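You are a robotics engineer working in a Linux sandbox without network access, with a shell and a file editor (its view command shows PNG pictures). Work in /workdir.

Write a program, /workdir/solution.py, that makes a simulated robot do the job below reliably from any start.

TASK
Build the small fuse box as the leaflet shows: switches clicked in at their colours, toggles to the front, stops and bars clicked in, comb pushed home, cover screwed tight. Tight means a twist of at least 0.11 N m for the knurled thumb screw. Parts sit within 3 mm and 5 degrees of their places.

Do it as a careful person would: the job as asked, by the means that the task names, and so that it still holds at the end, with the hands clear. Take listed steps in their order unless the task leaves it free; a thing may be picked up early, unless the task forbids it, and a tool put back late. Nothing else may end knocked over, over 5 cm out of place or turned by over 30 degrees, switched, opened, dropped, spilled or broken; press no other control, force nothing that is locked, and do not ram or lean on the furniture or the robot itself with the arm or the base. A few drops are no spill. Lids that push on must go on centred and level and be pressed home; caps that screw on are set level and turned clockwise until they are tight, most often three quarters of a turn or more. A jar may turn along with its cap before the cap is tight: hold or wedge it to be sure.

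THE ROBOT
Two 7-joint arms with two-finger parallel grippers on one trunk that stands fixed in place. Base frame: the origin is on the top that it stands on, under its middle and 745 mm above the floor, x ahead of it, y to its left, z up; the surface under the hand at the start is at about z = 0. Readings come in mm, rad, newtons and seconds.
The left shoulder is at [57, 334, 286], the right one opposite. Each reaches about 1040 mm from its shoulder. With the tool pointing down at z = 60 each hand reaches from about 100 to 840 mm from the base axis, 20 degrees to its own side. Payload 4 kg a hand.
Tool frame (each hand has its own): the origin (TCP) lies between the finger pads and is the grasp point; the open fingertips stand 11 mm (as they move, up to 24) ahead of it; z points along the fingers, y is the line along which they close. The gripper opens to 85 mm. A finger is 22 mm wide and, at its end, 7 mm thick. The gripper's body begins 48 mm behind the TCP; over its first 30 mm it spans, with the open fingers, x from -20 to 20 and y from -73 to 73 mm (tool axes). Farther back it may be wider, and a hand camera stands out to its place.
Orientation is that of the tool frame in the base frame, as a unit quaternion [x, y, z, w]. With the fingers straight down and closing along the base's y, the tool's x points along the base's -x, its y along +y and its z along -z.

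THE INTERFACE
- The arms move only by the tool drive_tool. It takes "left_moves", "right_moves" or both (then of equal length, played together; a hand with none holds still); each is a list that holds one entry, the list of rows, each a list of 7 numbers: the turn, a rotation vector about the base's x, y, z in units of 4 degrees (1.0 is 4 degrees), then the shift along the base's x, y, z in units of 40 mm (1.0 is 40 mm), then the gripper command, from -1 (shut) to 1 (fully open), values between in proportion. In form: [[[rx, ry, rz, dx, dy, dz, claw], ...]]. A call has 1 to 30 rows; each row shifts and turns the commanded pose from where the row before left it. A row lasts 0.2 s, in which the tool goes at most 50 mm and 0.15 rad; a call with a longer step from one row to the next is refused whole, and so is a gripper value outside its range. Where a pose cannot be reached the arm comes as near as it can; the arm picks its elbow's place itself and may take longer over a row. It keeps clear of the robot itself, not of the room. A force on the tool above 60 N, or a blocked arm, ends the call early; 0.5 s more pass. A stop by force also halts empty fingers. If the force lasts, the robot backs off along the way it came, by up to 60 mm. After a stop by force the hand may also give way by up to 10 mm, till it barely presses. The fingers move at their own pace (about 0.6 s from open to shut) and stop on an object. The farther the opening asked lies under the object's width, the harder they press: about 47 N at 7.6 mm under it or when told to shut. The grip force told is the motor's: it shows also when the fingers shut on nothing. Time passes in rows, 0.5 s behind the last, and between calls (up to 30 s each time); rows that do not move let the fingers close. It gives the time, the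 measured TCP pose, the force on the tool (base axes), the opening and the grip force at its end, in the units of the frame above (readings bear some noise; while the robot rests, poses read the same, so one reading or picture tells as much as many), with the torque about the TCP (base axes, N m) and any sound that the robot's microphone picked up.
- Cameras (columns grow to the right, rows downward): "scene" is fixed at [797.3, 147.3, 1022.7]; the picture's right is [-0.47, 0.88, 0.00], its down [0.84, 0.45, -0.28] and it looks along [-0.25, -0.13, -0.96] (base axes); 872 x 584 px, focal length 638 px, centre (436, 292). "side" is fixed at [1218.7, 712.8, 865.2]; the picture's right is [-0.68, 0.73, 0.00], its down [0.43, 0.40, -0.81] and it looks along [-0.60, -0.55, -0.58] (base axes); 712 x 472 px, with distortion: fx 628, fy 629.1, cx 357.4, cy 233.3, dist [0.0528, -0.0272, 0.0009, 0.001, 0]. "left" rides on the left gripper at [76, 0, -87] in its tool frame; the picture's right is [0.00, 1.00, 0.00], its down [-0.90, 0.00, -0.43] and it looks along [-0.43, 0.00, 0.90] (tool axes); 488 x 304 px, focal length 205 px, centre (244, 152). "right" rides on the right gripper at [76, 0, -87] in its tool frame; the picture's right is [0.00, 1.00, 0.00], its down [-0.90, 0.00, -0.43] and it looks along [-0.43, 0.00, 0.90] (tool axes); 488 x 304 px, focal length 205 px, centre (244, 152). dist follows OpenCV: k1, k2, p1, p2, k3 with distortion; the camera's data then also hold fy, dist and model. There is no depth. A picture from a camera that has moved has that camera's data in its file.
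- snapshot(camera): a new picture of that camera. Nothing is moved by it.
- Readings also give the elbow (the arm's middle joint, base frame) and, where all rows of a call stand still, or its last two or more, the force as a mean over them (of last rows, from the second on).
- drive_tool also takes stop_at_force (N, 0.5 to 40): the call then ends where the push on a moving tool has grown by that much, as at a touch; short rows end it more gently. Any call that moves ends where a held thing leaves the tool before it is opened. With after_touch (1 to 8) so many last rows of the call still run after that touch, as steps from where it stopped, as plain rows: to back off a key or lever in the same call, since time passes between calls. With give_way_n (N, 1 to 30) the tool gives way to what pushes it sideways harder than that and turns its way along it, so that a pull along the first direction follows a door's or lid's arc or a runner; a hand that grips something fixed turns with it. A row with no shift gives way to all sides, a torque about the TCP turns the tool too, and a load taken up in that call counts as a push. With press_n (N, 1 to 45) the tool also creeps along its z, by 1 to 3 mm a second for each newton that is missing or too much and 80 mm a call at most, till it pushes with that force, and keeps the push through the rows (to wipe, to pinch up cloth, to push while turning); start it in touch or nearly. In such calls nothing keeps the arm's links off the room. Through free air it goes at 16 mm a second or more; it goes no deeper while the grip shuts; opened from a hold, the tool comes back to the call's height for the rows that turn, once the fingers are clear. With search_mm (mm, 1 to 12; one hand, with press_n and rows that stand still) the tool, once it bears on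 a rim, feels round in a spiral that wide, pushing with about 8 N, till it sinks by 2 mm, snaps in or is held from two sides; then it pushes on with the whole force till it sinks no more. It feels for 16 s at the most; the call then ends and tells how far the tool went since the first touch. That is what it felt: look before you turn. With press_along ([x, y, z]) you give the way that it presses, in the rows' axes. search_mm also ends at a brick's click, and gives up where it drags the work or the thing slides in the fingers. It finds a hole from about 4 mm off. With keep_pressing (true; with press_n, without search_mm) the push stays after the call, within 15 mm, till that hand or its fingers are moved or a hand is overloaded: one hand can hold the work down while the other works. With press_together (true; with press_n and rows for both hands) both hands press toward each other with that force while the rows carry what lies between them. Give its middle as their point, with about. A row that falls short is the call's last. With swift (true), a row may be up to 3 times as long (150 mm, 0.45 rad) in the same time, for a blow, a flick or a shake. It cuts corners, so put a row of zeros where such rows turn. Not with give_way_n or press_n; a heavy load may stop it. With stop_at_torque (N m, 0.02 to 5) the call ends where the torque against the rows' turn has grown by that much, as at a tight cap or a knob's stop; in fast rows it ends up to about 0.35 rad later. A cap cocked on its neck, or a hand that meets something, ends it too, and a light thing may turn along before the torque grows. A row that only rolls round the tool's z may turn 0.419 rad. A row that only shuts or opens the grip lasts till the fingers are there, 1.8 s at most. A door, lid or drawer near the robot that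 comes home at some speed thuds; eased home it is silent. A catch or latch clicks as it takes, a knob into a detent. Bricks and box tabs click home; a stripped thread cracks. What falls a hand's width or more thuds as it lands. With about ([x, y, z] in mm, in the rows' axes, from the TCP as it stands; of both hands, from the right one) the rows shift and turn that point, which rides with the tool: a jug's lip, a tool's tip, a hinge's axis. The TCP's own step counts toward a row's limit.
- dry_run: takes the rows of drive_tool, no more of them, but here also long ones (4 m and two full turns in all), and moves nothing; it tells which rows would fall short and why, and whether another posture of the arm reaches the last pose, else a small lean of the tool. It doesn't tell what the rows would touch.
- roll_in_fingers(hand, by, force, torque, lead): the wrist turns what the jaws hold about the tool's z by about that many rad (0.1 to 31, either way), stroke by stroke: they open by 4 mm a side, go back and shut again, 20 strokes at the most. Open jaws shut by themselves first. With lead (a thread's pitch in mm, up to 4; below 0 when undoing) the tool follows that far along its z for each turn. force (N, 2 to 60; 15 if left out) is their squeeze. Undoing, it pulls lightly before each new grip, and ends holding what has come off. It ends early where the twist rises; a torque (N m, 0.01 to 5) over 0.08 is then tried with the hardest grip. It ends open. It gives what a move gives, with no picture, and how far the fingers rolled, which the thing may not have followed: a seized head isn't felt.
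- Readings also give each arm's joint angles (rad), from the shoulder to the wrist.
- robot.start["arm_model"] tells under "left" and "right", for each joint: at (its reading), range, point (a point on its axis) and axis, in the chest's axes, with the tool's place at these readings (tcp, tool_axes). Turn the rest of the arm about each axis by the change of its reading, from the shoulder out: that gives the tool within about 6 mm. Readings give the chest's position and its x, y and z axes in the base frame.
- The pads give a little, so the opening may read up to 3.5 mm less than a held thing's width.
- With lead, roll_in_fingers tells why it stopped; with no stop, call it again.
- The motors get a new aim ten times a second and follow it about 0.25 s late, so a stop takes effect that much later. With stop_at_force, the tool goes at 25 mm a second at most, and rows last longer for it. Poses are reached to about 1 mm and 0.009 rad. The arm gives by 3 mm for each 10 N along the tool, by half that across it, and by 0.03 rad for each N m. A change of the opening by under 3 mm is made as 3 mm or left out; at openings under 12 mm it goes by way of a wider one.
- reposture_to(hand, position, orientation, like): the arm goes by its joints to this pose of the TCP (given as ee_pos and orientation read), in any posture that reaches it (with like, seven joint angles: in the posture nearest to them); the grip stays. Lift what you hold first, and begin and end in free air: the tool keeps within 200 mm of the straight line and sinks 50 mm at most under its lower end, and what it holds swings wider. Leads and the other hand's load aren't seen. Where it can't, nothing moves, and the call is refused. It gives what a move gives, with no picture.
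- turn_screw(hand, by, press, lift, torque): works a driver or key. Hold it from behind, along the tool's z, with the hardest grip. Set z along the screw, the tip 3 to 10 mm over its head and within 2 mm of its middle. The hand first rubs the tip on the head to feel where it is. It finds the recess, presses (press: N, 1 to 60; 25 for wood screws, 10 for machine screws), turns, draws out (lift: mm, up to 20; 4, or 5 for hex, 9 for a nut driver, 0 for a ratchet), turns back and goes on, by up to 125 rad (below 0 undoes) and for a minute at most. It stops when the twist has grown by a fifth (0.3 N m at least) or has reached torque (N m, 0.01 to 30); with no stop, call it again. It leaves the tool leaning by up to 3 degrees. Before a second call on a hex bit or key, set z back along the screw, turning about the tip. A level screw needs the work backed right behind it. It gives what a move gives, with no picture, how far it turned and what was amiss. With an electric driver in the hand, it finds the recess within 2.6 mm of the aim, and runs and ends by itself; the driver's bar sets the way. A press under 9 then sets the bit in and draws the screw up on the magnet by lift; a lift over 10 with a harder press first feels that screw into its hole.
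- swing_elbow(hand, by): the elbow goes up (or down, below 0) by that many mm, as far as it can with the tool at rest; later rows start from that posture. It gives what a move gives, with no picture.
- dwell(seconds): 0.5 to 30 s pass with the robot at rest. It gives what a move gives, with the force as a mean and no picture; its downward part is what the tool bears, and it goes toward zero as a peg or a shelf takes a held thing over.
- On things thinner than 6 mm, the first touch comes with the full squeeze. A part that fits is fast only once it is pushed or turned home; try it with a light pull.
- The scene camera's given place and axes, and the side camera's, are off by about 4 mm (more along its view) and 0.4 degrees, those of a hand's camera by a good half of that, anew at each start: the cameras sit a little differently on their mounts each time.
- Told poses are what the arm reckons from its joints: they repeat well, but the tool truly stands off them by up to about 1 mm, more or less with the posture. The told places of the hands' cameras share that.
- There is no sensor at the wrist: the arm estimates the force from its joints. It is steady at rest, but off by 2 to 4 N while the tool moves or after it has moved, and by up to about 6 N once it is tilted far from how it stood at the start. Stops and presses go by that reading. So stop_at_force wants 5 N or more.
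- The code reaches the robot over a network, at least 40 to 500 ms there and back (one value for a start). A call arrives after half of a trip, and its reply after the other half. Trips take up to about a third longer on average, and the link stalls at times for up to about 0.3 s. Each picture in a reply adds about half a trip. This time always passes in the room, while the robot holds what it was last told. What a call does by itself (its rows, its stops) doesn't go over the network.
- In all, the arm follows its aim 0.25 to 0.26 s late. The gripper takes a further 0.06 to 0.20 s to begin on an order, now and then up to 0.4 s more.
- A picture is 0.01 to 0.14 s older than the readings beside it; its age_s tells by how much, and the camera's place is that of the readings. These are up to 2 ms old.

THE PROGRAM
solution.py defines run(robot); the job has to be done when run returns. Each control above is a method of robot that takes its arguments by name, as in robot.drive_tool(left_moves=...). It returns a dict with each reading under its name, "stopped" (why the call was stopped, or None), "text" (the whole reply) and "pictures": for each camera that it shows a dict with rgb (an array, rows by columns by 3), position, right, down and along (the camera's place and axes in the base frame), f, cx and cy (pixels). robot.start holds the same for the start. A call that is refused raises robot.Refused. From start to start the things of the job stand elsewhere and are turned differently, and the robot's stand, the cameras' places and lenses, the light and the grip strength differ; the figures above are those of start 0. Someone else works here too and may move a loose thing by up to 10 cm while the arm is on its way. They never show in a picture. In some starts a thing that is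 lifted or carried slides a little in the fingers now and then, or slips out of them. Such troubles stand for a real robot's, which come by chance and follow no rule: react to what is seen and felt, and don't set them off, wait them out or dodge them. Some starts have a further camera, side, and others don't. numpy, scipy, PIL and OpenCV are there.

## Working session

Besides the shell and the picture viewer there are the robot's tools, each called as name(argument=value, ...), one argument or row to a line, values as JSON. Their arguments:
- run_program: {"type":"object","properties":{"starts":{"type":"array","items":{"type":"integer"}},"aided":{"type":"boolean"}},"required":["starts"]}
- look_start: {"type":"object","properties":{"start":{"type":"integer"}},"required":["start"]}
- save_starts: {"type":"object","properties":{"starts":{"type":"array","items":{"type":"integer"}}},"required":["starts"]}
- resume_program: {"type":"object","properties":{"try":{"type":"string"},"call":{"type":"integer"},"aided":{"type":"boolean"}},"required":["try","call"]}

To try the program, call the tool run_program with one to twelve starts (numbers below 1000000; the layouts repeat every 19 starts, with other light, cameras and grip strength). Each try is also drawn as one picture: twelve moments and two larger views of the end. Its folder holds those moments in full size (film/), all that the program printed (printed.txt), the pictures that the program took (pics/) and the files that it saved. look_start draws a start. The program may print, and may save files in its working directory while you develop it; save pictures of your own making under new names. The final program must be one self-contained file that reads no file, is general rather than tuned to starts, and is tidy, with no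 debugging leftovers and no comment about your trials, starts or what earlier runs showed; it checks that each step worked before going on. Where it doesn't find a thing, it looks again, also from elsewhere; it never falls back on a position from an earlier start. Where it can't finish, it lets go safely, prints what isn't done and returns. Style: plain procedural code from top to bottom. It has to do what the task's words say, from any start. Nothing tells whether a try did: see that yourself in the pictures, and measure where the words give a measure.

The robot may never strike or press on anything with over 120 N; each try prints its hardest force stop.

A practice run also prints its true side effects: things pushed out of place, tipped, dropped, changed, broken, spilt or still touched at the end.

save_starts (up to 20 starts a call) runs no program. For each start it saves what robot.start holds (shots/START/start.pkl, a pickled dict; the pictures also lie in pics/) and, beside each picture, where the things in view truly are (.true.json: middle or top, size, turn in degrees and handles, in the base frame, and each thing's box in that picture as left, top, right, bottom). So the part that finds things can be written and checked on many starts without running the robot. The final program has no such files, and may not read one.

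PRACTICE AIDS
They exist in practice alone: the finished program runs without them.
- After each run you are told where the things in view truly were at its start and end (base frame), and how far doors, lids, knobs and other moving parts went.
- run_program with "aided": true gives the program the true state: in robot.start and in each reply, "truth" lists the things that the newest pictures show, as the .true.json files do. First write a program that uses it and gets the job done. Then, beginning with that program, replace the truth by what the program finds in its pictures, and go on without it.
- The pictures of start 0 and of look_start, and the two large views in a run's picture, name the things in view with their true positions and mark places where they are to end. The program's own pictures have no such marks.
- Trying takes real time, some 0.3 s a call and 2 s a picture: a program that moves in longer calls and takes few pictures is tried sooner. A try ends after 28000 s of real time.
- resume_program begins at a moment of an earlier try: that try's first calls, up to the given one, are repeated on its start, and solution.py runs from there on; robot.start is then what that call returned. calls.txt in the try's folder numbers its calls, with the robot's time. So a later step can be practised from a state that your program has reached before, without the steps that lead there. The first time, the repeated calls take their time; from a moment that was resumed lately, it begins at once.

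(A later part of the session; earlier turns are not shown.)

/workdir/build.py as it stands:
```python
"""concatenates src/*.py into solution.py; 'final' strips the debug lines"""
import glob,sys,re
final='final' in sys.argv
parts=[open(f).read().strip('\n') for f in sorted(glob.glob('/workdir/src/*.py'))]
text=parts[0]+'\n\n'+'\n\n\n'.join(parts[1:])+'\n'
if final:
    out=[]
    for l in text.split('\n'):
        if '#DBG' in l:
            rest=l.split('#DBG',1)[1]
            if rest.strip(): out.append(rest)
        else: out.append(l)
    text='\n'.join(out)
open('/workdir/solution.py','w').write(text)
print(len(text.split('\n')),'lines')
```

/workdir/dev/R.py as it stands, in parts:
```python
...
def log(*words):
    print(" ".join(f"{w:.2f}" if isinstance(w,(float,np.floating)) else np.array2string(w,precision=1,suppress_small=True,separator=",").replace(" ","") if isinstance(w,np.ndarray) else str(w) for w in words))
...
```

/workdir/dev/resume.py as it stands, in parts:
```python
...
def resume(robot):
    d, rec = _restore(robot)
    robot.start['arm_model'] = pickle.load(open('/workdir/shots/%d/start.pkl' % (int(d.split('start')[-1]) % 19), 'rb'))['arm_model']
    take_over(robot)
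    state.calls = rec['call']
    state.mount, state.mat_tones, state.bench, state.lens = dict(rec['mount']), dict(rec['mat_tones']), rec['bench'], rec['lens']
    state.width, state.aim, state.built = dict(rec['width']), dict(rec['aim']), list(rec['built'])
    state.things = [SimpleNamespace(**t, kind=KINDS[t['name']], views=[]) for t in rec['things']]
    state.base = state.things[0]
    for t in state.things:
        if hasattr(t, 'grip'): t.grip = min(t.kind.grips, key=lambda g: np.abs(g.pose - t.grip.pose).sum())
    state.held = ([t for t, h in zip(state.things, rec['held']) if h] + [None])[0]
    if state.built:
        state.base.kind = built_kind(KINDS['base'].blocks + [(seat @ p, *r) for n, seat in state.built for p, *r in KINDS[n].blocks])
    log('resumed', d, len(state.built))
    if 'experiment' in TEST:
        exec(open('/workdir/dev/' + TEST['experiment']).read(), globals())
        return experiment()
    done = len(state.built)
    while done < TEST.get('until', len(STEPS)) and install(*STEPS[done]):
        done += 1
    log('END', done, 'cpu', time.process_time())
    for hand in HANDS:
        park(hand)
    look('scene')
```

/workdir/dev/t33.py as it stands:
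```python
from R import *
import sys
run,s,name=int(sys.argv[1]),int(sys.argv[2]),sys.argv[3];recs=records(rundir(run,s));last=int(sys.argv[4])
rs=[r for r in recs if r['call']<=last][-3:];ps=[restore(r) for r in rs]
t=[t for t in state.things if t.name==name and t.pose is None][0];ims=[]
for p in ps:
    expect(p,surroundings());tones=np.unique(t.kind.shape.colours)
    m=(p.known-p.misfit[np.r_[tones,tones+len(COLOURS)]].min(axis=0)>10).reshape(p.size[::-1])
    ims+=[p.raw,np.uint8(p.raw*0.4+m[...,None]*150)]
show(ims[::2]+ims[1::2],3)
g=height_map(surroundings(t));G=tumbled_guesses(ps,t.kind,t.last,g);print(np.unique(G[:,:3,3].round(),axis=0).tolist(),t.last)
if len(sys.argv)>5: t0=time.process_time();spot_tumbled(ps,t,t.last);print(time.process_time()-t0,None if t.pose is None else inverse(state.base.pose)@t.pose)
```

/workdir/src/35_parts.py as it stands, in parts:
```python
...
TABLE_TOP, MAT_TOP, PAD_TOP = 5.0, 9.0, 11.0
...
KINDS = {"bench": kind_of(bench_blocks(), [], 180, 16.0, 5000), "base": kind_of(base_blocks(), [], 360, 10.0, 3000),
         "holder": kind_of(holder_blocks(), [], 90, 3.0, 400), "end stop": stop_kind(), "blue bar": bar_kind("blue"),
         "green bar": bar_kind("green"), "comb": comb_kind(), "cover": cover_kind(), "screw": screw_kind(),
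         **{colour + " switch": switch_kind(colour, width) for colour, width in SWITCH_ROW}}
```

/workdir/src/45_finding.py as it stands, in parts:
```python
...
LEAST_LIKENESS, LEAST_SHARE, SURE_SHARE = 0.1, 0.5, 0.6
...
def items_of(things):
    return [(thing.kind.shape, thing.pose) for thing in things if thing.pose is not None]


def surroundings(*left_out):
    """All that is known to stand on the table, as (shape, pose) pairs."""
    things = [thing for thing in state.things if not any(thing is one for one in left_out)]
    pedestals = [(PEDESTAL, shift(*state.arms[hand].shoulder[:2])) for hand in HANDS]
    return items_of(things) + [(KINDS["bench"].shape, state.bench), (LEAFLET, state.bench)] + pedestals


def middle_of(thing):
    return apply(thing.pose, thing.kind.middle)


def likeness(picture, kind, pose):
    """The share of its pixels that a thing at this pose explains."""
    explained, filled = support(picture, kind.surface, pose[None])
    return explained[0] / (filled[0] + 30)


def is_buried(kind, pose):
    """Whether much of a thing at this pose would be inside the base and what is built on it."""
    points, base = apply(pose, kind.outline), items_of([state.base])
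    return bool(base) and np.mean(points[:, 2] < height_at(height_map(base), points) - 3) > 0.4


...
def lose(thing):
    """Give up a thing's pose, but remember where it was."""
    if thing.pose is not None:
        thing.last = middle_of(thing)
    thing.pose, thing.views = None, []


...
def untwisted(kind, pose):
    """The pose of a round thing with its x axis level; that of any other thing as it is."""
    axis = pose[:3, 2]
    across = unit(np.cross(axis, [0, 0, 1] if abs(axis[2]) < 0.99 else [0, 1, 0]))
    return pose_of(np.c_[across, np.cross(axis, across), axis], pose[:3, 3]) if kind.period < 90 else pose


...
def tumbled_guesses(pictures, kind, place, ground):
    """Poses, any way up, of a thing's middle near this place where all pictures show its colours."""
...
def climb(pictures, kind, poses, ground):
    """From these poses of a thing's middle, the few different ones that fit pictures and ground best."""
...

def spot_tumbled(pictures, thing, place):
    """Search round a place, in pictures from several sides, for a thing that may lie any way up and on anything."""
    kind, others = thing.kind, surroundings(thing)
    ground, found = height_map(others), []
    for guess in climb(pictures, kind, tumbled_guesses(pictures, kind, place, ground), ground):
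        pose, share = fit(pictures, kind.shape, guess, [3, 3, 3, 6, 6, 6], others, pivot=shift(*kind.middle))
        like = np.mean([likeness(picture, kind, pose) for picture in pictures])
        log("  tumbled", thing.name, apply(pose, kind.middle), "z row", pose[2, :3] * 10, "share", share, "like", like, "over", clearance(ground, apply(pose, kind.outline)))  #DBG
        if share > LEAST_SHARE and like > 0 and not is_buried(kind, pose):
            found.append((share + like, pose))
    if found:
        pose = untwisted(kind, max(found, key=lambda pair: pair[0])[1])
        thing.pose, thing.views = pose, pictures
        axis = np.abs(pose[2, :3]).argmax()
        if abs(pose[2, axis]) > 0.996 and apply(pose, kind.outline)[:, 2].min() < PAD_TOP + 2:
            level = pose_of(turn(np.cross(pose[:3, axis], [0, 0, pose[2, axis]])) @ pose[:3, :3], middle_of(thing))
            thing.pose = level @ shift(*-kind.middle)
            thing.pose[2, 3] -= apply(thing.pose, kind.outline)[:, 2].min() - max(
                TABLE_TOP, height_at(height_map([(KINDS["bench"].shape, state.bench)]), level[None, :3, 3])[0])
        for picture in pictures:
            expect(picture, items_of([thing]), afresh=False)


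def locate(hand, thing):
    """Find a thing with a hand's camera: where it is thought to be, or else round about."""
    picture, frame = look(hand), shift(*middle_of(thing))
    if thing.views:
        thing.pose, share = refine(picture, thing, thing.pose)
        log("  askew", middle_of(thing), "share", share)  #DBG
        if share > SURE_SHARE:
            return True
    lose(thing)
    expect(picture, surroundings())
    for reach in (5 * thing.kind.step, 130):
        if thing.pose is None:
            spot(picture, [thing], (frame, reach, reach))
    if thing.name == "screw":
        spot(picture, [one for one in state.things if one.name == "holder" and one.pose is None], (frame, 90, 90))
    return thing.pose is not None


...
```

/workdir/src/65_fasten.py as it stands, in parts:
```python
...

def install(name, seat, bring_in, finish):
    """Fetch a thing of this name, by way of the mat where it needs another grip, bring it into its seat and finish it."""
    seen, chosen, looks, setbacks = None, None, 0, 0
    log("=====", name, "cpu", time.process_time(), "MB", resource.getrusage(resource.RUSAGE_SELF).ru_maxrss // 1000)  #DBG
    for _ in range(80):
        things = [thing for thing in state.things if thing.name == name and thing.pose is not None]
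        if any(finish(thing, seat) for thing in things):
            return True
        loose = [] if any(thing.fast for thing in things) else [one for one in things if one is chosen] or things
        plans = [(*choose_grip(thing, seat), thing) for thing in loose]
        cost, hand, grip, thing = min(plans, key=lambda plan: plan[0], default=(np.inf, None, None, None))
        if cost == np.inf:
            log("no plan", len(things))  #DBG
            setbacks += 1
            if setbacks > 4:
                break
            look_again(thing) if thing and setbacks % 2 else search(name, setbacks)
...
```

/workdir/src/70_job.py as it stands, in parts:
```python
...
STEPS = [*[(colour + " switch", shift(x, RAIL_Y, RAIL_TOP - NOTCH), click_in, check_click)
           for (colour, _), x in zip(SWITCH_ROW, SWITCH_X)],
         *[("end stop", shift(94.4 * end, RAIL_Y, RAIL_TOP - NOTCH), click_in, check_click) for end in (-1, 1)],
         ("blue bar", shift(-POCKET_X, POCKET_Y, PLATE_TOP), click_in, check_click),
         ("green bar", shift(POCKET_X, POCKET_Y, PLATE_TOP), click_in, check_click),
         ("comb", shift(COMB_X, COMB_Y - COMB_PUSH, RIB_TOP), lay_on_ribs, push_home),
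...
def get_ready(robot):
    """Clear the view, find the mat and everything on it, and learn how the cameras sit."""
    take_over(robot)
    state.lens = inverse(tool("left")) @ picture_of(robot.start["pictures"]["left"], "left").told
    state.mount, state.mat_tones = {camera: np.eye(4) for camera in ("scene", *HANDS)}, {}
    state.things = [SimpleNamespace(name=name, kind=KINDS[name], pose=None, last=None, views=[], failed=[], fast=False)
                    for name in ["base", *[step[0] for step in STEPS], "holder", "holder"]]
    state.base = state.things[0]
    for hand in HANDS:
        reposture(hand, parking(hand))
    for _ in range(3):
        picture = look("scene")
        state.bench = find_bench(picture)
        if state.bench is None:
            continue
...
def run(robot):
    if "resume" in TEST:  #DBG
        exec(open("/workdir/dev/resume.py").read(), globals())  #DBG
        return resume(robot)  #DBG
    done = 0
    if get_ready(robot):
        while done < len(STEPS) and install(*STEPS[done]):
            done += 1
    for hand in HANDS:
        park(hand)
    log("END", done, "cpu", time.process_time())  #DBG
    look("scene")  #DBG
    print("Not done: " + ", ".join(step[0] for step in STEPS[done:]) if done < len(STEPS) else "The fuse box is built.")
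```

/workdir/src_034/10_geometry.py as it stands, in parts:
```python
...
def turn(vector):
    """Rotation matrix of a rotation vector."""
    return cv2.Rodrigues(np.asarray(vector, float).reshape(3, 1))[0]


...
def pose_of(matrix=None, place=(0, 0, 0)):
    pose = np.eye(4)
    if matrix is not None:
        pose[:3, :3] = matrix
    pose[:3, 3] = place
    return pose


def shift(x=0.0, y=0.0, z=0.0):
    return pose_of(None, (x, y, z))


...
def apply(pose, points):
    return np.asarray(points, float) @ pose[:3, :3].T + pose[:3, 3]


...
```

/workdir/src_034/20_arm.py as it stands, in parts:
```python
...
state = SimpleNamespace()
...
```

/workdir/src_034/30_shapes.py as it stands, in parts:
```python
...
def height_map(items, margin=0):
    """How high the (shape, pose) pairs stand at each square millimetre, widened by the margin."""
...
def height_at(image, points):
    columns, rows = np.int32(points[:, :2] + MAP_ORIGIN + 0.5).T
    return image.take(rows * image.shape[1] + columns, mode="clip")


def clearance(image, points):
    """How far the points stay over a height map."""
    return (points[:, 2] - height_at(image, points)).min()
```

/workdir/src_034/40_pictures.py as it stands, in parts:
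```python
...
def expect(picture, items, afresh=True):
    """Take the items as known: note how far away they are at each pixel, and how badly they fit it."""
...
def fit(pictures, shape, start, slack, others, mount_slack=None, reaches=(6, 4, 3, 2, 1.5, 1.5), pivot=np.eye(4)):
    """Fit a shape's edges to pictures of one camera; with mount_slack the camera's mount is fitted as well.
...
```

View /workdir/pics/w.png

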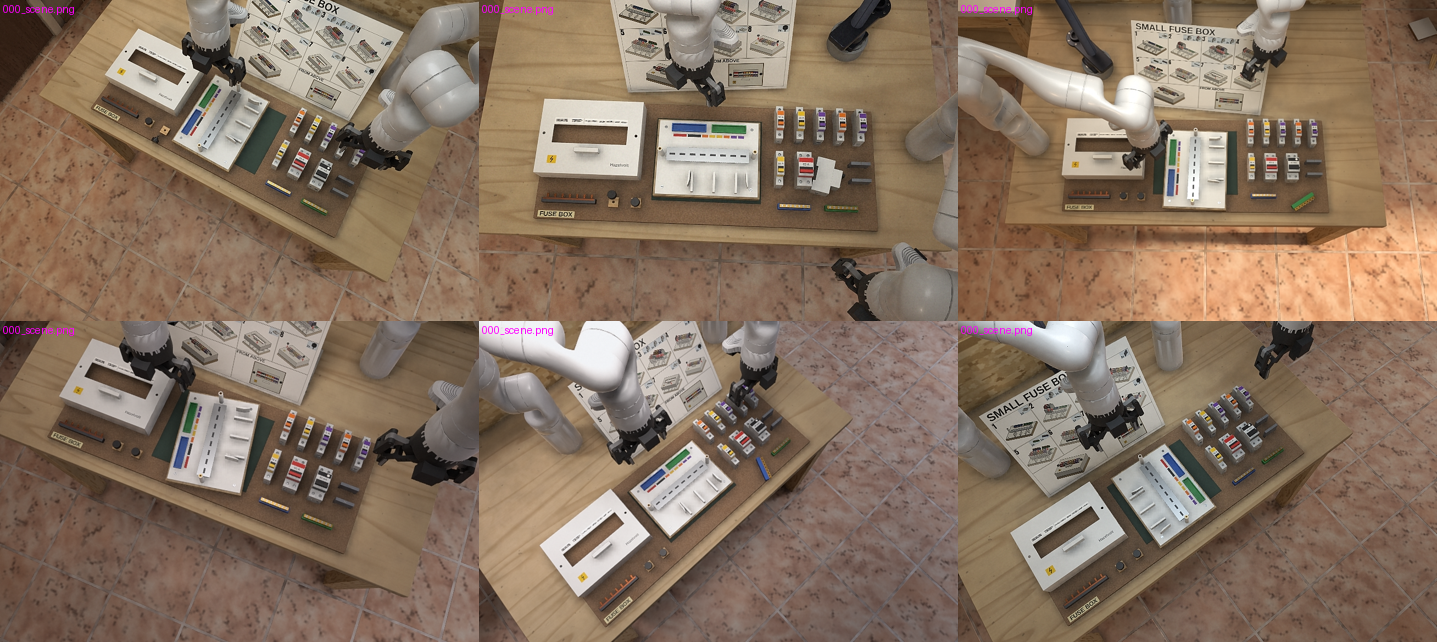

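```bash
cd /workdir && python - <<'E'
def sub(f,a,b,n=1):
    s=open(f).read(); assert s.count(a)>=1,(f,a); open(f,'w').write(s.replace(a,b) if n==0 else s.replace(a,b,n))
f='src/45_finding.py'
s=open(f).read()
a=s.index('def spot_tumbled');b=s.index('def locate')
s=s[:a]+'''def rolled(kind, pose):
    """The pose rolled about the thing's length in eighths of a turn, and the same end for end."""
    length, across = np.eye(3)[np.argsort(-kind.size)[:2]]
    return [pose @ shift(*kind.middle) @ pose_of(turn(np.pi * end * across) @ turn(np.pi * eighth / 4 * length))
            @ shift(*-kind.middle) for end in (0, 1) for eighth in range(8)]


def laid_flat(kind, pose):
    """The pose set level on the mat or table, where it is nearly that; else the pose as it is."""
    axis, middle = np.abs(pose[2, :3]).argmax(), apply(pose, kind.middle)
    if abs(pose[2, axis]) < 0.996 or apply(pose, kind.outline)[:, 2].min() > PAD_TOP + 2:
        return pose
    pose = pose_of(turn(np.cross(pose[:3, axis], [0, 0, pose[2, axis]])) @ pose[:3, :3], middle) @ shift(*-kind.middle)
    floor = max(TABLE_TOP, height_at(height_map([(KINDS["bench"].shape, state.bench)]), middle[None])[0])
    return shift(z=floor - apply(pose, kind.outline)[:, 2].min()) @ pose


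def spot_tumbled(pictures, thing, place):
    """Search round a place, in pictures from several sides, for a thing that may lie any way up and on anything."""
    kind, others = thing.kind, surroundings(thing)
    ground = height_map(others)

    def fitted(guess):
        pose, share = fit(pictures, kind.shape, guess, [3, 3, 3, 6, 6, 6], others, pivot=shift(*kind.middle))
        like = np.mean([likeness(picture, kind, pose) for picture in pictures])
        if share > 0.45: log("  tumbled", thing.name, apply(pose, kind.middle), "z row", pose[2, :3] * 10, "share", share, "like", like, "over", clearance(ground, apply(pose, kind.outline)))  #DBG
        return (share + like) * (like > 0 and not is_buried(kind, pose)), share, pose

    tried = climb(pictures, kind, tumbled_guesses(pictures, kind, place, ground), ground)
    worth, share, pose = max(map(fitted, tried + thing.former), key=lambda found: found[0])
    if share < 0.8:
        worth, share, pose = max(map(fitted, rolled(kind, pose)), key=lambda found: found[0])
    if worth > 0 and share > LEAST_SHARE:
        thing.pose, thing.views = laid_flat(kind, untwisted(kind, pose)), pictures
        for picture in pictures:
            expect(picture, items_of([thing]), afresh=False)


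'''+s[b:]
open(f,'w').write(s)
sub(f,'''        thing.last = middle_of(thing)
    thing.pose''','''        thing.last, thing.former = middle_of(thing), [thing.pose]
    thing.pose''')
sub('src/70_job.py','''    state.things = [SimpleNamespace(name=name, kind=KINDS[name], pose=None, last=None, views=[], failed=[], fast=False)
                    for name in ["base", *[step[0] for step in STEPS], "holder", "holder"]]''','''    state.things = [SimpleNamespace(name=name, kind=KINDS[name], pose=None, last=None, former=[], views=[], failed=[],
                                    fast=False) for name in ["base", *[step[0] for step in STEPS], "holder", "holder"]]''')
for g in ('dev/R.py','dev/resume.py'):
    sub(g,"SimpleNamespace(**t,","SimpleNamespace(**{'former':[],**t},")
sub('src/65_fasten.py','''        things = [thing for thing in state.things if thing.name == name and thing.pose is not None]
        if any(finish(thing, seat) for thing in things):
            return True
''','''        if any(finish(thing, seat) for thing in known(name)):
            return True
        things = known(name)
''')
sub('src/65_fasten.py','''def install(''','''def known(name):
    return [thing for thing in state.things if thing.name == name and thing.pose is not None]


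def install(''')
E
cd dev; python t33.py 35 41 comb 629 x; grep -l "inspect" ../runs/0{24,27,31,34}*/log.txt | while read f; do grep -H "inspect" $f | cut -c9-90; done
```

```text
[[457.0, 48.0, 40.0], [493.0, 66.0, 40.0], [505.0, 48.0, 76.0], [517.0, 18.0, 112.0], [523.0, 36.0, 40.0], [529.0, 84.0, 18.0], [535.0, 18.0, 76.0], [559.0, 12.0, 40.0], [565.0, 48.0, 18.0], [571.0, -12.0, 70.0]] [535.18  29.54  54.95]
  tumbled comb [531.3,24.2,67.1] z row [-0.6,9.9,-1.] share 0.47 like 0.17 over 3.41
  tumbled comb [531.6,27.3,58.7] z row [0.7,-9.3,3.6] share 0.57 like 0.20 over 4.73
  tumbled comb [532.7,26.3,59.1] z row [0.7,-9.3,3.6] share 0.53 like 0.20 over -1.45
  tumbled comb [537.5,30.9,59.7] z row [0.7,-2.5,9.7] share 0.52 like 0.20 over 1.61
  tumbled comb [535.9,28.8,58.2] z row [0.6,1.2,-9.9] share 0.75 like 0.18 over -1.00
  tumbled comb [535.5,28.8,59.8] z row [0.6,-2.1,-9.8] share 0.70 like 0.15 over 1.71
  tumbled comb [532.5,26.6,66.5] z row [0.7,-8.9,-4.5] share 0.64 like 0.16 over 10.00
  tumbled comb [533.,26.8,65.3] z row [-1.,-8.9,4.4] share 0.53 like 0.15 over 3.40
  tumbled comb [535.9,29.,59.5] z row [-0.7,-0.3,10.] share 0.90 like 0.28 over 1.05
  tumbled comb [535.8,28.9,59.5] z row [-0.6,0.2,10.] share 0.90 like 0.28 over 1.03
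  tumbled comb [530.7,25.5,63.9] z row [-0.6,9.4,3.2] share 0.51 like 0.19 over -0.08
5.870593767999999 [[  1.     0.     0.06  22.51]
 [ -0.     1.    -0.02 -59.  ]
 [ -0.06   0.02   1.    41.59]
 [  0.     0.     0.     1.  ]]
024_start0/log.txt:[452 762] inspect [556.,156.2,19.8] ['blue bar'] 3
024_start0/log.txt:[670 1160] inspect [596.9,-237.6,20.] ['screw'] 3
024_start0/log.txt:[685 1190] inspect [561.6,-288.7,22.] ['screw'] 3
024_start0/log.txt:[704 1242] inspect [560.9,-286.,32.8] ['screw'] 3
024_start1/log.txt:[716 1141] inspect [561.6,-286.6,22.] ['screw'] 3
024_start1/log.txt:[770 1239] inspect [433.2,-342.2,22.] ['screw'] 3
024_start1/log.txt:[782 1265] inspect [411.1,-372.5,22.] ['screw'] 3
024_start1/log.txt:[801 1314] inspect [411.,-372.4,22.] ['screw'] 3
024_start10/log.txt:[674 1175] inspect [748.,181.,20.] ['screw'] 3
024_start10/log.txt:[689 1215] inspect [729.2,195.6,19.6] ['screw'] 3
024_start10/log.txt:[717 1286] inspect [728.1,196.4,22.] ['screw'] 3
024_start11/log.txt:[612 1127] inspect [561.,-183.1,22.] ['screw'] 3
024_start11/log.txt:[630 1179] inspect [560.4,-181.3,32.2] ['screw'] 3
024_start2/log.txt:[634 943] inspect [675.9,-241.4,42.9] ['cover'] 3
024_start2/log.txt:[692 1048] inspect [700.3,-49.5,22.] ['screw'] 3
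024_start2/log.txt:[740 1132] inspect [289.,186.9,22.] ['screw'] 3
024_start2/log.txt:[756 1157] inspect [277.7,219.9,17.7] ['screw'] 3
024_start2/log.txt:[775 1192] inspect [278.3,219.8,22.] ['screw'] 3
024_start8/log.txt:[595 1053] inspect [559.1,-131.3,22.] ['screw'] 3
024_start8/log.txt:[611 1085] inspect [560.1,-130.3,33.5] ['screw'] 3
024_start8/log.txt:[629 1139] inspect [559.1,-129.9,33.2] ['screw'] 3
024_start8/log.txt:[661 1209] inspect [560.3,-129.9,22.] ['screw'] 3
027_start8/log.txt:[646 1168] inspect [581.1,78.1,84.3] ['screw'] 3
027_start8/log.txt:[866 1500] inspect [581.1,78.1,84.3] ['screw'] 3
027_start8/log.txt:[885 1537] inspect [353.8,166.3,21.4] ['screw'] 3
031_start2/log.txt:[1173 1772] inspect [576.,-46.,19.4] ['screw'] 3
034_start41/log.txt:[658 1250] inspect [253.8,-182.6,43.1] ['cover'] 3
034_start42/log.txt:[539 920] inspect [519.2,124.7,19.8] ['green bar'] 3
034_start42/log.txt:[1533 2173] inspect [525.8,-339.2,19.4] ['screw'] 3
```

```bash
cd /workdir && sed -i 's/    if share < 0.8:\n        worth/X/; s/^    if share < 0.8:$/    if share < 0.85:/' src/45_finding.py && grep -n "share < 0.85" src/*.py && python build.py
```

```text
src/45_finding.py:240:    if share < 0.85:
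2024 lines
```

resume_program(
  try="034_start41",
  call=612,
)

```text
start 41: the program ran to its end; ended at 1288 s after 62 calls; force stops 0; side effects: none; picture: runs/036_start41/film.png
truly, at the start (base frame, mm): fuse box base middle [503.0, -21.0, 46.0], turned 133.0 degrees; busbar comb middle [325.0, -318.0, 16.0], turned 45.0 degrees; fuse box cover middle [252.0, -182.0, 43.0], turned 45.0 degrees; main switch middle [666.0, 147.0, 46.0], turned 45.0 degrees; earth trip middle [714.0, 195.0, 46.0], turned 45.0 degrees; orange breaker middle [541.0, 187.0, 46.0], turned 45.0 degrees; yellow breaker middle [576.0, 223.0, 46.0], turned 45.0 degrees; yellow breaker middle [624.0, 105.0, 46.0], turned 45.0 degrees; orange breaker middle [647.0, 293.0, 46.0], turned 45.0 degrees; purple breaker middle [612.0, 258.0, 46.0], turned 45.0 degrees; purple breaker middle [682.0, 329.0, 46.0], turned 45.0 degrees; rail end stop middle [750.0, 261.0, 26.0], turned 135.0 degrees; rail end stop middle [780.0, 231.0, 26.0], turned 135.0 degrees; neutral bar middle [714.0, 71.0, 20.0], turned 45.0 degrees; earth bar middle [814.0, 146.0, 16.0], turned 78.0 degrees; knurled thumb screw middle [407.0, -244.0, 23.0], turned 45.0 degrees
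truly, at the end (base frame, mm): fuse box base middle [509.0, -28.0, 46.0], turned 135.0 degrees; busbar comb middle [518.0, 17.0, 56.0], turned 135.0 degrees; fuse box cover middle [253.0, -182.0, 43.0], turned 45.0 degrees; main switch middle [557.0, -83.0, 72.0], turned 135.0 degrees; earth trip middle [531.0, -57.0, 72.0], turned 135.0 degrees; orange breaker middle [512.0, -38.0, 72.0], turned 135.0 degrees; yellow breaker middle [500.0, -26.0, 72.0], turned 135.0 degrees; yellow breaker middle [487.0, -13.0, 72.0], turned 135.0 degrees; orange breaker middle [474.0, 0.0, 72.0], turned 135.0 degrees; purple breaker middle [461.0, 13.0, 72.0], turned 135.0 degrees; purple breaker middle [449.0, 25.0, 72.0], turned 135.0 degrees; rail end stop middle [573.0, -99.0, 52.0], turned -45.0 degrees; rail end stop middle [439.0, 35.0, 52.0], turned 135.0 degrees; neutral bar middle [491.0, -117.0, 44.0], turned 134.0 degrees; earth bar middle [420.0, -47.0, 44.0], turned -45.0 degrees; knurled thumb screw middle [407.0, -244.0, 23.0], turned 45.0 degrees
record 4.700000000000038 /workdir/runs/034_start41 612 1155.5 1156.9
```

```bash
cd /workdir && grep -v tumbled runs/036_start41/log.txt | cut -c1-150
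```

```text
[612 1157] resumed /workdir/runs/034_start41 12
[612 1157] ===== comb cpu 0.66 MB 124
[613 1157]   base [-0.1,0.2,0.] [0.1,0.1,0.1] share 0.81
[613 1157]   comb lies [-3.2,-21.2,0.] [0.,0.,-0.] share 0.93
[629 1195] inspect [535.1,29.6,55.1] ['comb'] 3
[629 1195] plan left cost 1.27 grip 11.80 True tool [538.5,33.9,200.6] -45.23 lean 3.77
[632 1203]   askew [536.,28.9,59.4] share 0.93
[632 1203] plan left cost 0.90 grip 11.80 True tool [538.5,33.9,200.6] -45.24 lean 3.83
[636 1211]   near [-0.4,-0.4,0.1] 0.97 share 0.81 wide 20.80
[641 1218]   gripped 11.80 F [1.4,-0.6,0.4] err [-0.6,0.1,-0.3]
[643 1222]   hold [-0.2,0.,0.3] [0.,0.,0.1] share 0.96 firm 0.79 px 0.12  w 11.80
[645 1224]   hold [-0.3,-0.2,0.3] [0.,0.,0.] share 0.97 firm 0.80 px 0.20  w 11.80
[645 1224]   base [0.1,-0.2,-0.1] [0.,-0.,0.] share 0.82
[648 1231]   base [0.1,0.4,0.2] [-0.1,-0.,-0.1] share 0.66
[648 1231]   lined up [-0.3,-0.4,0.4] 0.19
[653 1237]   hold [-0.1,0.,0.2] [0.,0.,0.] share 0.92 firm 0.75 px 0.09  w 11.80
[656 1243]   base [-0.3,-0.3,-0.2] [0.1,0.1,0.1] share 0.83
[656 1243]   comb lies [-1.,-18.8,0.] [-0.,0.,0.1] share 0.92
[664 1265]   comb [-0.3,0.1,-0.8] [0.7,0.4,0.6] []
[668 1271]   base [-0.1,-0.2,-0.1] [-0.1,-0.2,-0.] share 0.72
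[668 1271]   comb lies [-0.9,0.9,0.] [0.,0.,-0.] share 0.96
[669 1271]   base [-0.,0.,-0.] [-0.,-0.,0.] share 0.76
[669 1271]   sits [-0.8,0.9,0.] 0.03 share 0.96
[669 1271] END 13 cpu 12.05
```

```bash
cd /workdir && echo "{'drop_way':0.1,'drop_seat':0.04}" > dev/test.txt && python build.py && rm -rf src_036 && cp -r src src_036
```

```text
2024 lines
```

run_program(
  starts=[58,59,62,64,65,67,69,72],
)

```text
start 58: the program ran to its end; ended at 470 s after 254 calls; force stops 0; side effects: none; picture: runs/037_start58/film.png
truly, at the start (base frame, mm): fuse box base middle [455.0, -69.0, 46.0], turned -178.0 degrees; busbar comb middle [554.0, -395.0, 16.0], turned 90.0 degrees; fuse box cover middle [407.0, -350.0, 43.0], turned 90.0 degrees; main switch middle [467.0, 175.0, 46.0], turned 90.0 degrees; earth trip middle [467.0, 243.0, 46.0], turned 90.0 degrees; orange breaker middle [350.0, 115.0, 46.0], turned 90.0 degrees; yellow breaker middle [350.0, 165.0, 46.0], turned 90.0 degrees; yellow breaker middle [467.0, 115.0, 46.0], turned 90.0 degrees; orange breaker middle [350.0, 265.0, 46.0], turned 90.0 degrees; purple breaker middle [350.0, 215.0, 46.0], turned 90.0 degrees; purple breaker middle [350.0, 315.0, 46.0], turned 90.0 degrees; rail end stop middle [446.0, 315.0, 26.0], turned 180.0 degrees; rail end stop middle [488.0, 315.0, 26.0], turned 180.0 degrees; neutral bar middle [555.0, 155.0, 20.0], turned 90.0 degrees; earth bar middle [562.0, 261.0, 16.0], turned 96.0 degrees; knurled thumb screw middle [560.0, -285.0, 23.0], turned 90.0 degrees
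truly, at the end (base frame, mm): fuse box base middle [455.0, -69.0, 46.0], turned -178.0 degrees; busbar comb middle [554.0, -395.0, 16.0], turned 90.0 degrees; fuse box cover middle [407.0, -352.0, 43.0], turned 91.0 degrees; main switch middle [527.0, -72.0, 72.0], turned -178.0 degrees; earth trip middle [491.0, -73.0, 72.0], turned -178.0 degrees; orange breaker middle [464.0, -74.0, 72.0], turned -178.0 degrees; yellow breaker middle [301.0, -178.0, 18.0], turned -180.0 degrees; yellow breaker middle [467.0, 115.0, 46.0], turned 90.0 degrees; orange breaker middle [350.0, 265.0, 46.0], turned 90.0 degrees; purple breaker middle [350.0, 215.0, 46.0], turned 90.0 degrees; purple breaker middle [350.0, 315.0, 46.0], turned 90.0 degrees; rail end stop middle [446.0, 315.0, 26.0], turned 180.0 degrees; rail end stop middle [488.0, 315.0, 26.0], turned 180.0 degrees; neutral bar middle [555.0, 155.0, 20.0], turned 90.0 degrees; earth bar middle [562.0, 261.0, 16.0], turned 96.0 degrees; knurled thumb screw middle [560.0, -285.0, 23.0], turned 90.0 degrees
Not done: yellow switch, yellow switch, orange switch, purple switch, purple switch, end stop, end stop, blue bar, green bar, comb, cover, screw, screw

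start 59: the program ran to its end; ended at 975 s after 489 calls; force stops 0; side effects: none; picture: runs/037_start59/film.png
truly, at the start (base frame, mm): fuse box base middle [497.0, -12.0, 46.0], turned 135.0 degrees; busbar comb middle [813.0, -170.0, 16.0], turned 135.0 degrees; fuse box cover middle [677.0, -243.0, 43.0], turned 135.0 degrees; main switch middle [348.0, 171.0, 46.0], turned 135.0 degrees; earth trip middle [315.0, 226.0, 27.0], turned 108.0 degrees; orange breaker middle [308.0, 46.0, 46.0], turned 135.0 degrees; yellow breaker middle [272.0, 81.0, 46.0], turned 135.0 degrees; yellow breaker middle [390.0, 129.0, 46.0], turned 135.0 degrees; orange breaker middle [202.0, 152.0, 46.0], turned 135.0 degrees; purple breaker middle [237.0, 117.0, 46.0], turned 135.0 degrees; purple breaker middle [166.0, 187.0, 46.0], turned 135.0 degrees; rail end stop middle [234.0, 255.0, 26.0], turned -135.0 degrees; rail end stop middle [264.0, 285.0, 26.0], turned -135.0 degrees; neutral bar middle [424.0, 219.0, 20.0], turned 135.0 degrees; earth bar middle [343.0, 301.0, 20.0], turned 135.0 degrees; knurled thumb screw middle [730.0, -101.0, 22.0], turned -170.0 degrees
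truly, at the end (base frame, mm): fuse box base middle [497.0, -12.0, 46.0], turned 135.0 degrees; busbar comb middle [813.0, -170.0, 16.0], turned 135.0 degrees; fuse box cover middle [677.0, -243.0, 43.0], turned 135.0 degrees; main switch middle [545.0, -67.0, 72.0], turned 135.0 degrees; earth trip middle [519.0, -41.0, 72.0], turned 135.0 degrees; orange breaker middle [500.0, -22.0, 72.0], turned 135.0 degrees; yellow breaker middle [503.0, 53.0, 74.0], turned 126.0 degrees; yellow breaker middle [487.0, -9.0, 72.0], turned 135.0 degrees; orange breaker middle [202.0, 152.0, 46.0], turned 135.0 degrees; purple breaker middle [237.0, 117.0, 46.0], turned 135.0 degrees; purple breaker middle [166.0, 187.0, 46.0], turned 135.0 degrees; rail end stop middle [234.0, 255.0, 26.0], turned -135.0 degrees; rail end stop middle [264.0, 285.0, 26.0], turned -135.0 degrees; neutral bar middle [490.0, 268.0, 11.0], turned 99.0 degrees; earth bar middle [343.0, 300.0, 20.0], turned 135.0 degrees; knurled thumb screw middle [730.0, -102.0, 22.0], turned -170.0 degrees
Not done: yellow switch, orange switch, purple switch, purple switch, end stop, end stop, blue bar, green bar, comb, cover, screw, screw

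start 62: the program ran to its end; ended at 1734 s after 1172 calls; force stops 0; side effects: none; picture: runs/037_start62/film.png
truly, at the start (base frame, mm): fuse box base middle [483.0, -2.0, 46.0], turned 45.0 degrees; busbar comb middle [325.0, -318.0, 16.0], turned 45.0 degrees; fuse box cover middle [252.0, -182.0, 43.0], turned 45.0 degrees; main switch middle [666.0, 147.0, 46.0], turned 45.0 degrees; earth trip middle [714.0, 195.0, 46.0], turned 45.0 degrees; orange breaker middle [541.0, 187.0, 46.0], turned 45.0 degrees; yellow breaker middle [576.0, 223.0, 46.0], turned 45.0 degrees; yellow breaker middle [624.0, 105.0, 46.0], turned 45.0 degrees; orange breaker middle [647.0, 293.0, 46.0], turned 45.0 degrees; purple breaker middle [612.0, 258.0, 46.0], turned 45.0 degrees; purple breaker middle [682.0, 329.0, 46.0], turned 45.0 degrees; rail end stop middle [750.0, 261.0, 26.0], turned 135.0 degrees; rail end stop middle [780.0, 231.0, 26.0], turned 135.0 degrees; neutral bar middle [725.0, 59.0, 16.0], turned -90.0 degrees; earth bar middle [795.0, 152.0, 20.0], turned 45.0 degrees; knurled thumb screw middle [407.0, -244.0, 23.0], turned 45.0 degrees
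truly, at the end (base frame, mm): fuse box base middle [482.0, -2.0, 46.0], turned 45.0 degrees; busbar comb middle [529.0, -10.0, 56.0], turned 45.0 degrees; fuse box cover middle [484.0, -2.0, 67.0], turned 45.0 degrees; main switch middle [428.0, -50.0, 72.0], turned 45.0 degrees; earth trip middle [453.0, -24.0, 72.0], turned 45.0 degrees; orange breaker middle [472.0, -5.0, 72.0], turned 45.0 degrees; yellow breaker middle [485.0, 8.0, 72.0], turned 45.0 degrees; yellow breaker middle [498.0, 20.0, 72.0], turned 45.0 degrees; orange breaker middle [511.0, 33.0, 72.0], turned 45.0 degrees; purple breaker middle [523.0, 46.0, 72.0], turned 45.0 degrees; purple breaker middle [536.0, 58.0, 72.0], turned 45.0 degrees; rail end stop middle [412.0, -66.0, 52.0], turned -135.0 degrees; rail end stop middle [546.0, 68.0, 52.0], turned 45.0 degrees; neutral bar middle [393.0, 16.0, 44.0], turned -135.0 degrees; earth bar middle [464.0, 87.0, 44.0], turned 45.0 degrees; knurled thumb screw middle [399.0, -79.0, 85.0], turned 112.0 degrees
The fuse box is built.

start 64: the program ran to its end; ended at 856 s after 418 calls; force stops 0; side effects: none; picture: runs/037_start64/film.png
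truly, at the start (base frame, mm): fuse box base middle [521.0, -41.0, 46.0], turned 131.0 degrees; busbar comb middle [325.0, -318.0, 16.0], turned 45.0 degrees; fuse box cover middle [252.0, -182.0, 43.0], turned 45.0 degrees; main switch middle [666.0, 147.0, 46.0], turned 45.0 degrees; earth trip middle [714.0, 195.0, 46.0], turned 45.0 degrees; orange breaker middle [541.0, 187.0, 46.0], turned 45.0 degrees; yellow breaker middle [576.0, 223.0, 46.0], turned 45.0 degrees; yellow breaker middle [624.0, 105.0, 46.0], turned 45.0 degrees; orange breaker middle [647.0, 294.0, 46.0], turned 45.0 degrees; purple breaker middle [612.0, 258.0, 46.0], turned 45.0 degrees; purple breaker middle [682.0, 329.0, 46.0], turned 45.0 degrees; rail end stop middle [750.0, 261.0, 26.0], turned 135.0 degrees; rail end stop middle [780.0, 231.0, 26.0], turned 135.0 degrees; neutral bar middle [714.0, 71.0, 20.0], turned 45.0 degrees; earth bar middle [795.0, 152.0, 20.0], turned 45.0 degrees; knurled thumb screw middle [407.0, -244.0, 23.0], turned 45.0 degrees
truly, at the end (base frame, mm): fuse box base middle [521.0, -42.0, 46.0], turned 131.0 degrees; busbar comb middle [325.0, -318.0, 16.0], turned 45.0 degrees; fuse box cover middle [253.0, -182.0, 43.0], turned 45.0 degrees; main switch middle [565.0, -99.0, 72.0], turned 131.0 degrees; earth trip middle [541.0, -72.0, 72.0], turned 131.0 degrees; orange breaker middle [523.0, -52.0, 72.0], turned 131.0 degrees; yellow breaker middle [512.0, -38.0, 72.0], turned 131.0 degrees; yellow breaker middle [500.0, -24.0, 72.0], turned 131.0 degrees; orange breaker middle [488.0, -11.0, 72.0], turned 131.0 degrees; purple breaker middle [476.0, 3.0, 72.0], turned 131.0 degrees; purple breaker middle [440.0, -123.0, 35.0], turned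 -145.0 degrees; rail end stop middle [750.0, 261.0, 26.0], turned 135.0 degrees; rail end stop middle [780.0, 231.0, 26.0], turned 135.0 degrees; neutral bar middle [714.0, 71.0, 20.0], turned 45.0 degrees; earth bar middle [796.0, 152.0, 20.0], turned 45.0 degrees; knurled thumb screw middle [407.0, -244.0, 23.0], turned 45.0 degrees
Not done: purple switch, end stop, end stop, blue bar, green bar, comb, cover, screw, screw

start 65: the program ran to its end; ended at 952 s after 493 calls; force stops 0; side effects: none; picture: runs/037_start65/film.png
truly, at the start (base frame, mm): fuse box base middle [469.0, 77.0, 46.0], turned -177.0 degrees; busbar comb middle [554.0, -295.0, 16.0], turned 90.0 degrees; fuse box cover middle [407.0, -250.0, 43.0], turned 90.0 degrees; main switch middle [467.0, 275.0, 46.0], turned 90.0 degrees; earth trip middle [467.0, 343.0, 46.0], turned 90.0 degrees; orange breaker middle [350.0, 215.0, 46.0], turned 90.0 degrees; yellow breaker middle [350.0, 265.0, 46.0], turned 90.0 degrees; yellow breaker middle [467.0, 215.0, 46.0], turned 90.0 degrees; orange breaker middle [350.0, 365.0, 46.0], turned 90.0 degrees; purple breaker middle [350.0, 315.0, 46.0], turned 90.0 degrees; purple breaker middle [350.0, 415.0, 46.0], turned 90.0 degrees; rail end stop middle [446.0, 415.0, 26.0], turned -180.0 degrees; rail end stop middle [488.0, 415.0, 26.0], turned 180.0 degrees; neutral bar middle [555.0, 255.0, 20.0], turned 90.0 degrees; earth bar middle [555.0, 370.0, 20.0], turned 90.0 degrees; knurled thumb screw middle [560.0, -185.0, 23.0], turned 90.0 degrees
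truly, at the end (base frame, mm): fuse box base middle [470.0, 77.0, 46.0], turned -177.0 degrees; busbar comb middle [555.0, -295.0, 16.0], turned 90.0 degrees; fuse box cover middle [407.0, -254.0, 43.0], turned 90.0 degrees; main switch middle [542.0, 75.0, 72.0], turned -177.0 degrees; earth trip middle [506.0, 73.0, 72.0], turned -177.0 degrees; orange breaker middle [479.0, 72.0, 72.0], turned -177.0 degrees; yellow breaker middle [443.0, 70.0, 72.0], turned -177.0 degrees; yellow breaker middle [461.0, 71.0, 72.0], turned -177.0 degrees; orange breaker middle [425.0, 70.0, 72.0], turned -177.0 degrees; purple breaker middle [407.0, -53.0, 48.0], turned 177.0 degrees; purple breaker middle [407.0, 69.0, 72.0], turned -177.0 degrees; rail end stop middle [446.0, 415.0, 26.0], turned 180.0 degrees; rail end stop middle [488.0, 415.0, 26.0], turned 180.0 degrees; neutral bar middle [555.0, 255.0, 20.0], turned 90.0 degrees; earth bar middle [555.0, 370.0, 20.0], turned 90.0 degrees; knurled thumb screw middle [560.0, -185.0, 23.0], turned 90.0 degrees
Not done: purple switch, end stop, end stop, blue bar, green bar, comb, cover, screw, screw

start 67: the program ran to its end; ended at 1510 s after 747 calls; force stops 0; side effects: none; picture: runs/037_start67/film.png
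truly, at the start (base frame, mm): fuse box base middle [544.0, -35.0, 46.0], turned -133.0 degrees; busbar comb middle [325.0, -318.0, 16.0], turned 45.0 degrees; fuse box cover middle [252.0, -182.0, 43.0], turned 45.0 degrees; main switch middle [666.0, 147.0, 46.0], turned 45.0 degrees; earth trip middle [714.0, 195.0, 46.0], turned 45.0 degrees; orange breaker middle [541.0, 187.0, 46.0], turned 45.0 degrees; yellow breaker middle [576.0, 223.0, 46.0], turned 45.0 degrees; yellow breaker middle [624.0, 105.0, 46.0], turned 45.0 degrees; orange breaker middle [647.0, 294.0, 46.0], turned 45.0 degrees; purple breaker middle [612.0, 258.0, 46.0], turned 45.0 degrees; purple breaker middle [682.0, 329.0, 46.0], turned 45.0 degrees; rail end stop middle [750.0, 261.0, 26.0], turned 135.0 degrees; rail end stop middle [780.0, 231.0, 26.0], turned 135.0 degrees; neutral bar middle [714.0, 71.0, 20.0], turned 45.0 degrees; earth bar middle [795.0, 152.0, 20.0], turned 45.0 degrees; knurled thumb screw middle [407.0, -244.0, 23.0], turned 45.0 degrees
truly, at the end (base frame, mm): fuse box base middle [545.0, -34.0, 46.0], turned -133.0 degrees; busbar comb middle [325.0, -318.0, 16.0], turned 45.0 degrees; fuse box cover middle [253.0, -182.0, 43.0], turned 45.0 degrees; main switch middle [598.0, 16.0, 72.0], turned -133.0 degrees; earth trip middle [573.0, -11.0, 72.0], turned -132.0 degrees; orange breaker middle [541.0, 187.0, 46.0], turned 45.0 degrees; yellow breaker middle [543.0, -44.0, 72.0], turned -133.0 degrees; yellow breaker middle [512.0, -111.0, 49.0], turned 137.0 degrees; orange breaker middle [555.0, -31.0, 72.0], turned -133.0 degrees; purple breaker middle [612.0, 258.0, 46.0], turned 45.0 degrees; purple breaker middle [683.0, 329.0, 46.0], turned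 45.0 degrees; rail end stop middle [750.0, 261.0, 26.0], turned 135.0 degrees; rail end stop middle [780.0, 231.0, 26.0], turned 135.0 degrees; neutral bar middle [714.0, 71.0, 20.0], turned 45.0 degrees; earth bar middle [796.0, 152.0, 20.0], turned 45.0 degrees; knurled thumb screw middle [407.0, -244.0, 23.0], turned 45.0 degrees
Not done: yellow switch, orange switch, purple switch, purple switch, end stop, end stop, blue bar, green bar, comb, cover, screw, screw

start 69: the program ran to its end; ended at 1114 s after 639 calls; force stops 0; side effects: none; picture: runs/037_start69/film.png
truly, at the start (base frame, mm): fuse box base middle [451.0, -4.0, 46.0], turned 131.0 degrees; busbar comb middle [325.0, -318.0, 16.0], turned 45.0 degrees; fuse box cover middle [252.0, -182.0, 43.0], turned 45.0 degrees; main switch middle [666.0, 147.0, 46.0], turned 45.0 degrees; earth trip middle [714.0, 195.0, 46.0], turned 45.0 degrees; orange breaker middle [541.0, 187.0, 46.0], turned 45.0 degrees; yellow breaker middle [576.0, 223.0, 46.0], turned 45.0 degrees; yellow breaker middle [624.0, 105.0, 46.0], turned 45.0 degrees; orange breaker middle [647.0, 294.0, 46.0], turned 45.0 degrees; purple breaker middle [612.0, 258.0, 46.0], turned 45.0 degrees; purple breaker middle [682.0, 329.0, 46.0], turned 45.0 degrees; rail end stop middle [750.0, 261.0, 26.0], turned 135.0 degrees; rail end stop middle [780.0, 231.0, 26.0], turned 135.0 degrees; neutral bar middle [714.0, 71.0, 20.0], turned 45.0 degrees; earth bar middle [795.0, 152.0, 20.0], turned 45.0 degrees; knurled thumb screw middle [407.0, -244.0, 23.0], turned 45.0 degrees
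truly, at the end (base frame, mm): fuse box base middle [453.0, -6.0, 46.0], turned 131.0 degrees; busbar comb middle [325.0, -318.0, 16.0], turned 45.0 degrees; fuse box cover middle [252.0, -182.0, 43.0], turned 45.0 degrees; main switch middle [496.0, -63.0, 72.0], turned 131.0 degrees; earth trip middle [472.0, -36.0, 72.0], turned 131.0 degrees; orange breaker middle [419.0, 25.0, 72.0], turned 131.0 degrees; yellow breaker middle [431.0, 11.0, 72.0], turned 131.0 degrees; yellow breaker middle [443.0, -2.0, 72.0], turned 131.0 degrees; orange breaker middle [455.0, -16.0, 72.0], turned 131.0 degrees; purple breaker middle [408.0, 39.0, 72.0], turned 131.0 degrees; purple breaker middle [396.0, 52.0, 72.0], turned 131.0 degrees; rail end stop middle [511.0, -81.0, 52.0], turned -48.0 degrees; rail end stop middle [195.0, -17.0, 4.0], turned -175.0 degrees; neutral bar middle [714.0, 71.0, 20.0], turned 45.0 degrees; earth bar middle [796.0, 152.0, 20.0], turned 45.0 degrees; knurled thumb screw middle [407.0, -244.0, 23.0], turned 45.0 degrees
Not done: end stop, blue bar, green bar, comb, cover, screw, screw

start 72: the program ran to its end; ended at 953 s after 573 calls; force stops 0; side effects: none; picture: runs/037_start72/film.png
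truly, at the start (base frame, mm): fuse box base middle [443.0, -60.0, 46.0], turned 90.0 degrees; busbar comb middle [554.0, -395.0, 16.0], turned 90.0 degrees; fuse box cover middle [407.0, -350.0, 43.0], turned 90.0 degrees; main switch middle [467.0, 175.0, 46.0], turned 90.0 degrees; earth trip middle [467.0, 243.0, 46.0], turned 90.0 degrees; orange breaker middle [350.0, 115.0, 46.0], turned 90.0 degrees; yellow breaker middle [350.0, 165.0, 46.0], turned 90.0 degrees; yellow breaker middle [467.0, 115.0, 46.0], turned 90.0 degrees; orange breaker middle [350.0, 265.0, 46.0], turned 90.0 degrees; purple breaker middle [350.0, 215.0, 46.0], turned 90.0 degrees; purple breaker middle [350.0, 315.0, 46.0], turned 90.0 degrees; rail end stop middle [446.0, 315.0, 26.0], turned 180.0 degrees; rail end stop middle [488.0, 315.0, 26.0], turned 180.0 degrees; neutral bar middle [555.0, 155.0, 20.0], turned 90.0 degrees; earth bar middle [546.0, 280.0, 16.0], turned 93.0 degrees; knurled thumb screw middle [560.0, -270.0, 22.0], turned 148.0 degrees
truly, at the end (base frame, mm): fuse box base middle [443.0, -61.0, 46.0], turned 90.0 degrees; busbar comb middle [555.0, -395.0, 16.0], turned 90.0 degrees; fuse box cover middle [407.0, -350.0, 43.0], turned 90.0 degrees; main switch middle [438.0, -133.0, 72.0], turned 90.0 degrees; earth trip middle [438.0, -97.0, 72.0], turned 90.0 degrees; orange breaker middle [438.0, -70.0, 72.0], turned 90.0 degrees; yellow breaker middle [438.0, -34.0, 72.0], turned 90.0 degrees; yellow breaker middle [438.0, -52.0, 72.0], turned 90.0 degrees; orange breaker middle [438.0, -16.0, 72.0], turned 90.0 degrees; purple breaker middle [438.0, 2.0, 72.0], turned 90.0 degrees; purple breaker middle [438.0, 20.0, 72.0], turned 90.0 degrees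; rail end stop middle [438.0, 33.0, 52.0], turned -90.0 degrees; rail end stop middle [438.0, -156.0, 52.0], turned 90.0 degrees; neutral bar middle [367.0, -111.0, 44.0], turned 90.0 degrees; earth bar middle [384.0, -21.0, 42.0], turned -90.0 degrees; knurled thumb screw middle [572.0, -258.0, 20.0], turned -180.0 degrees
Not done: green bar, comb, cover, screw, screw
```

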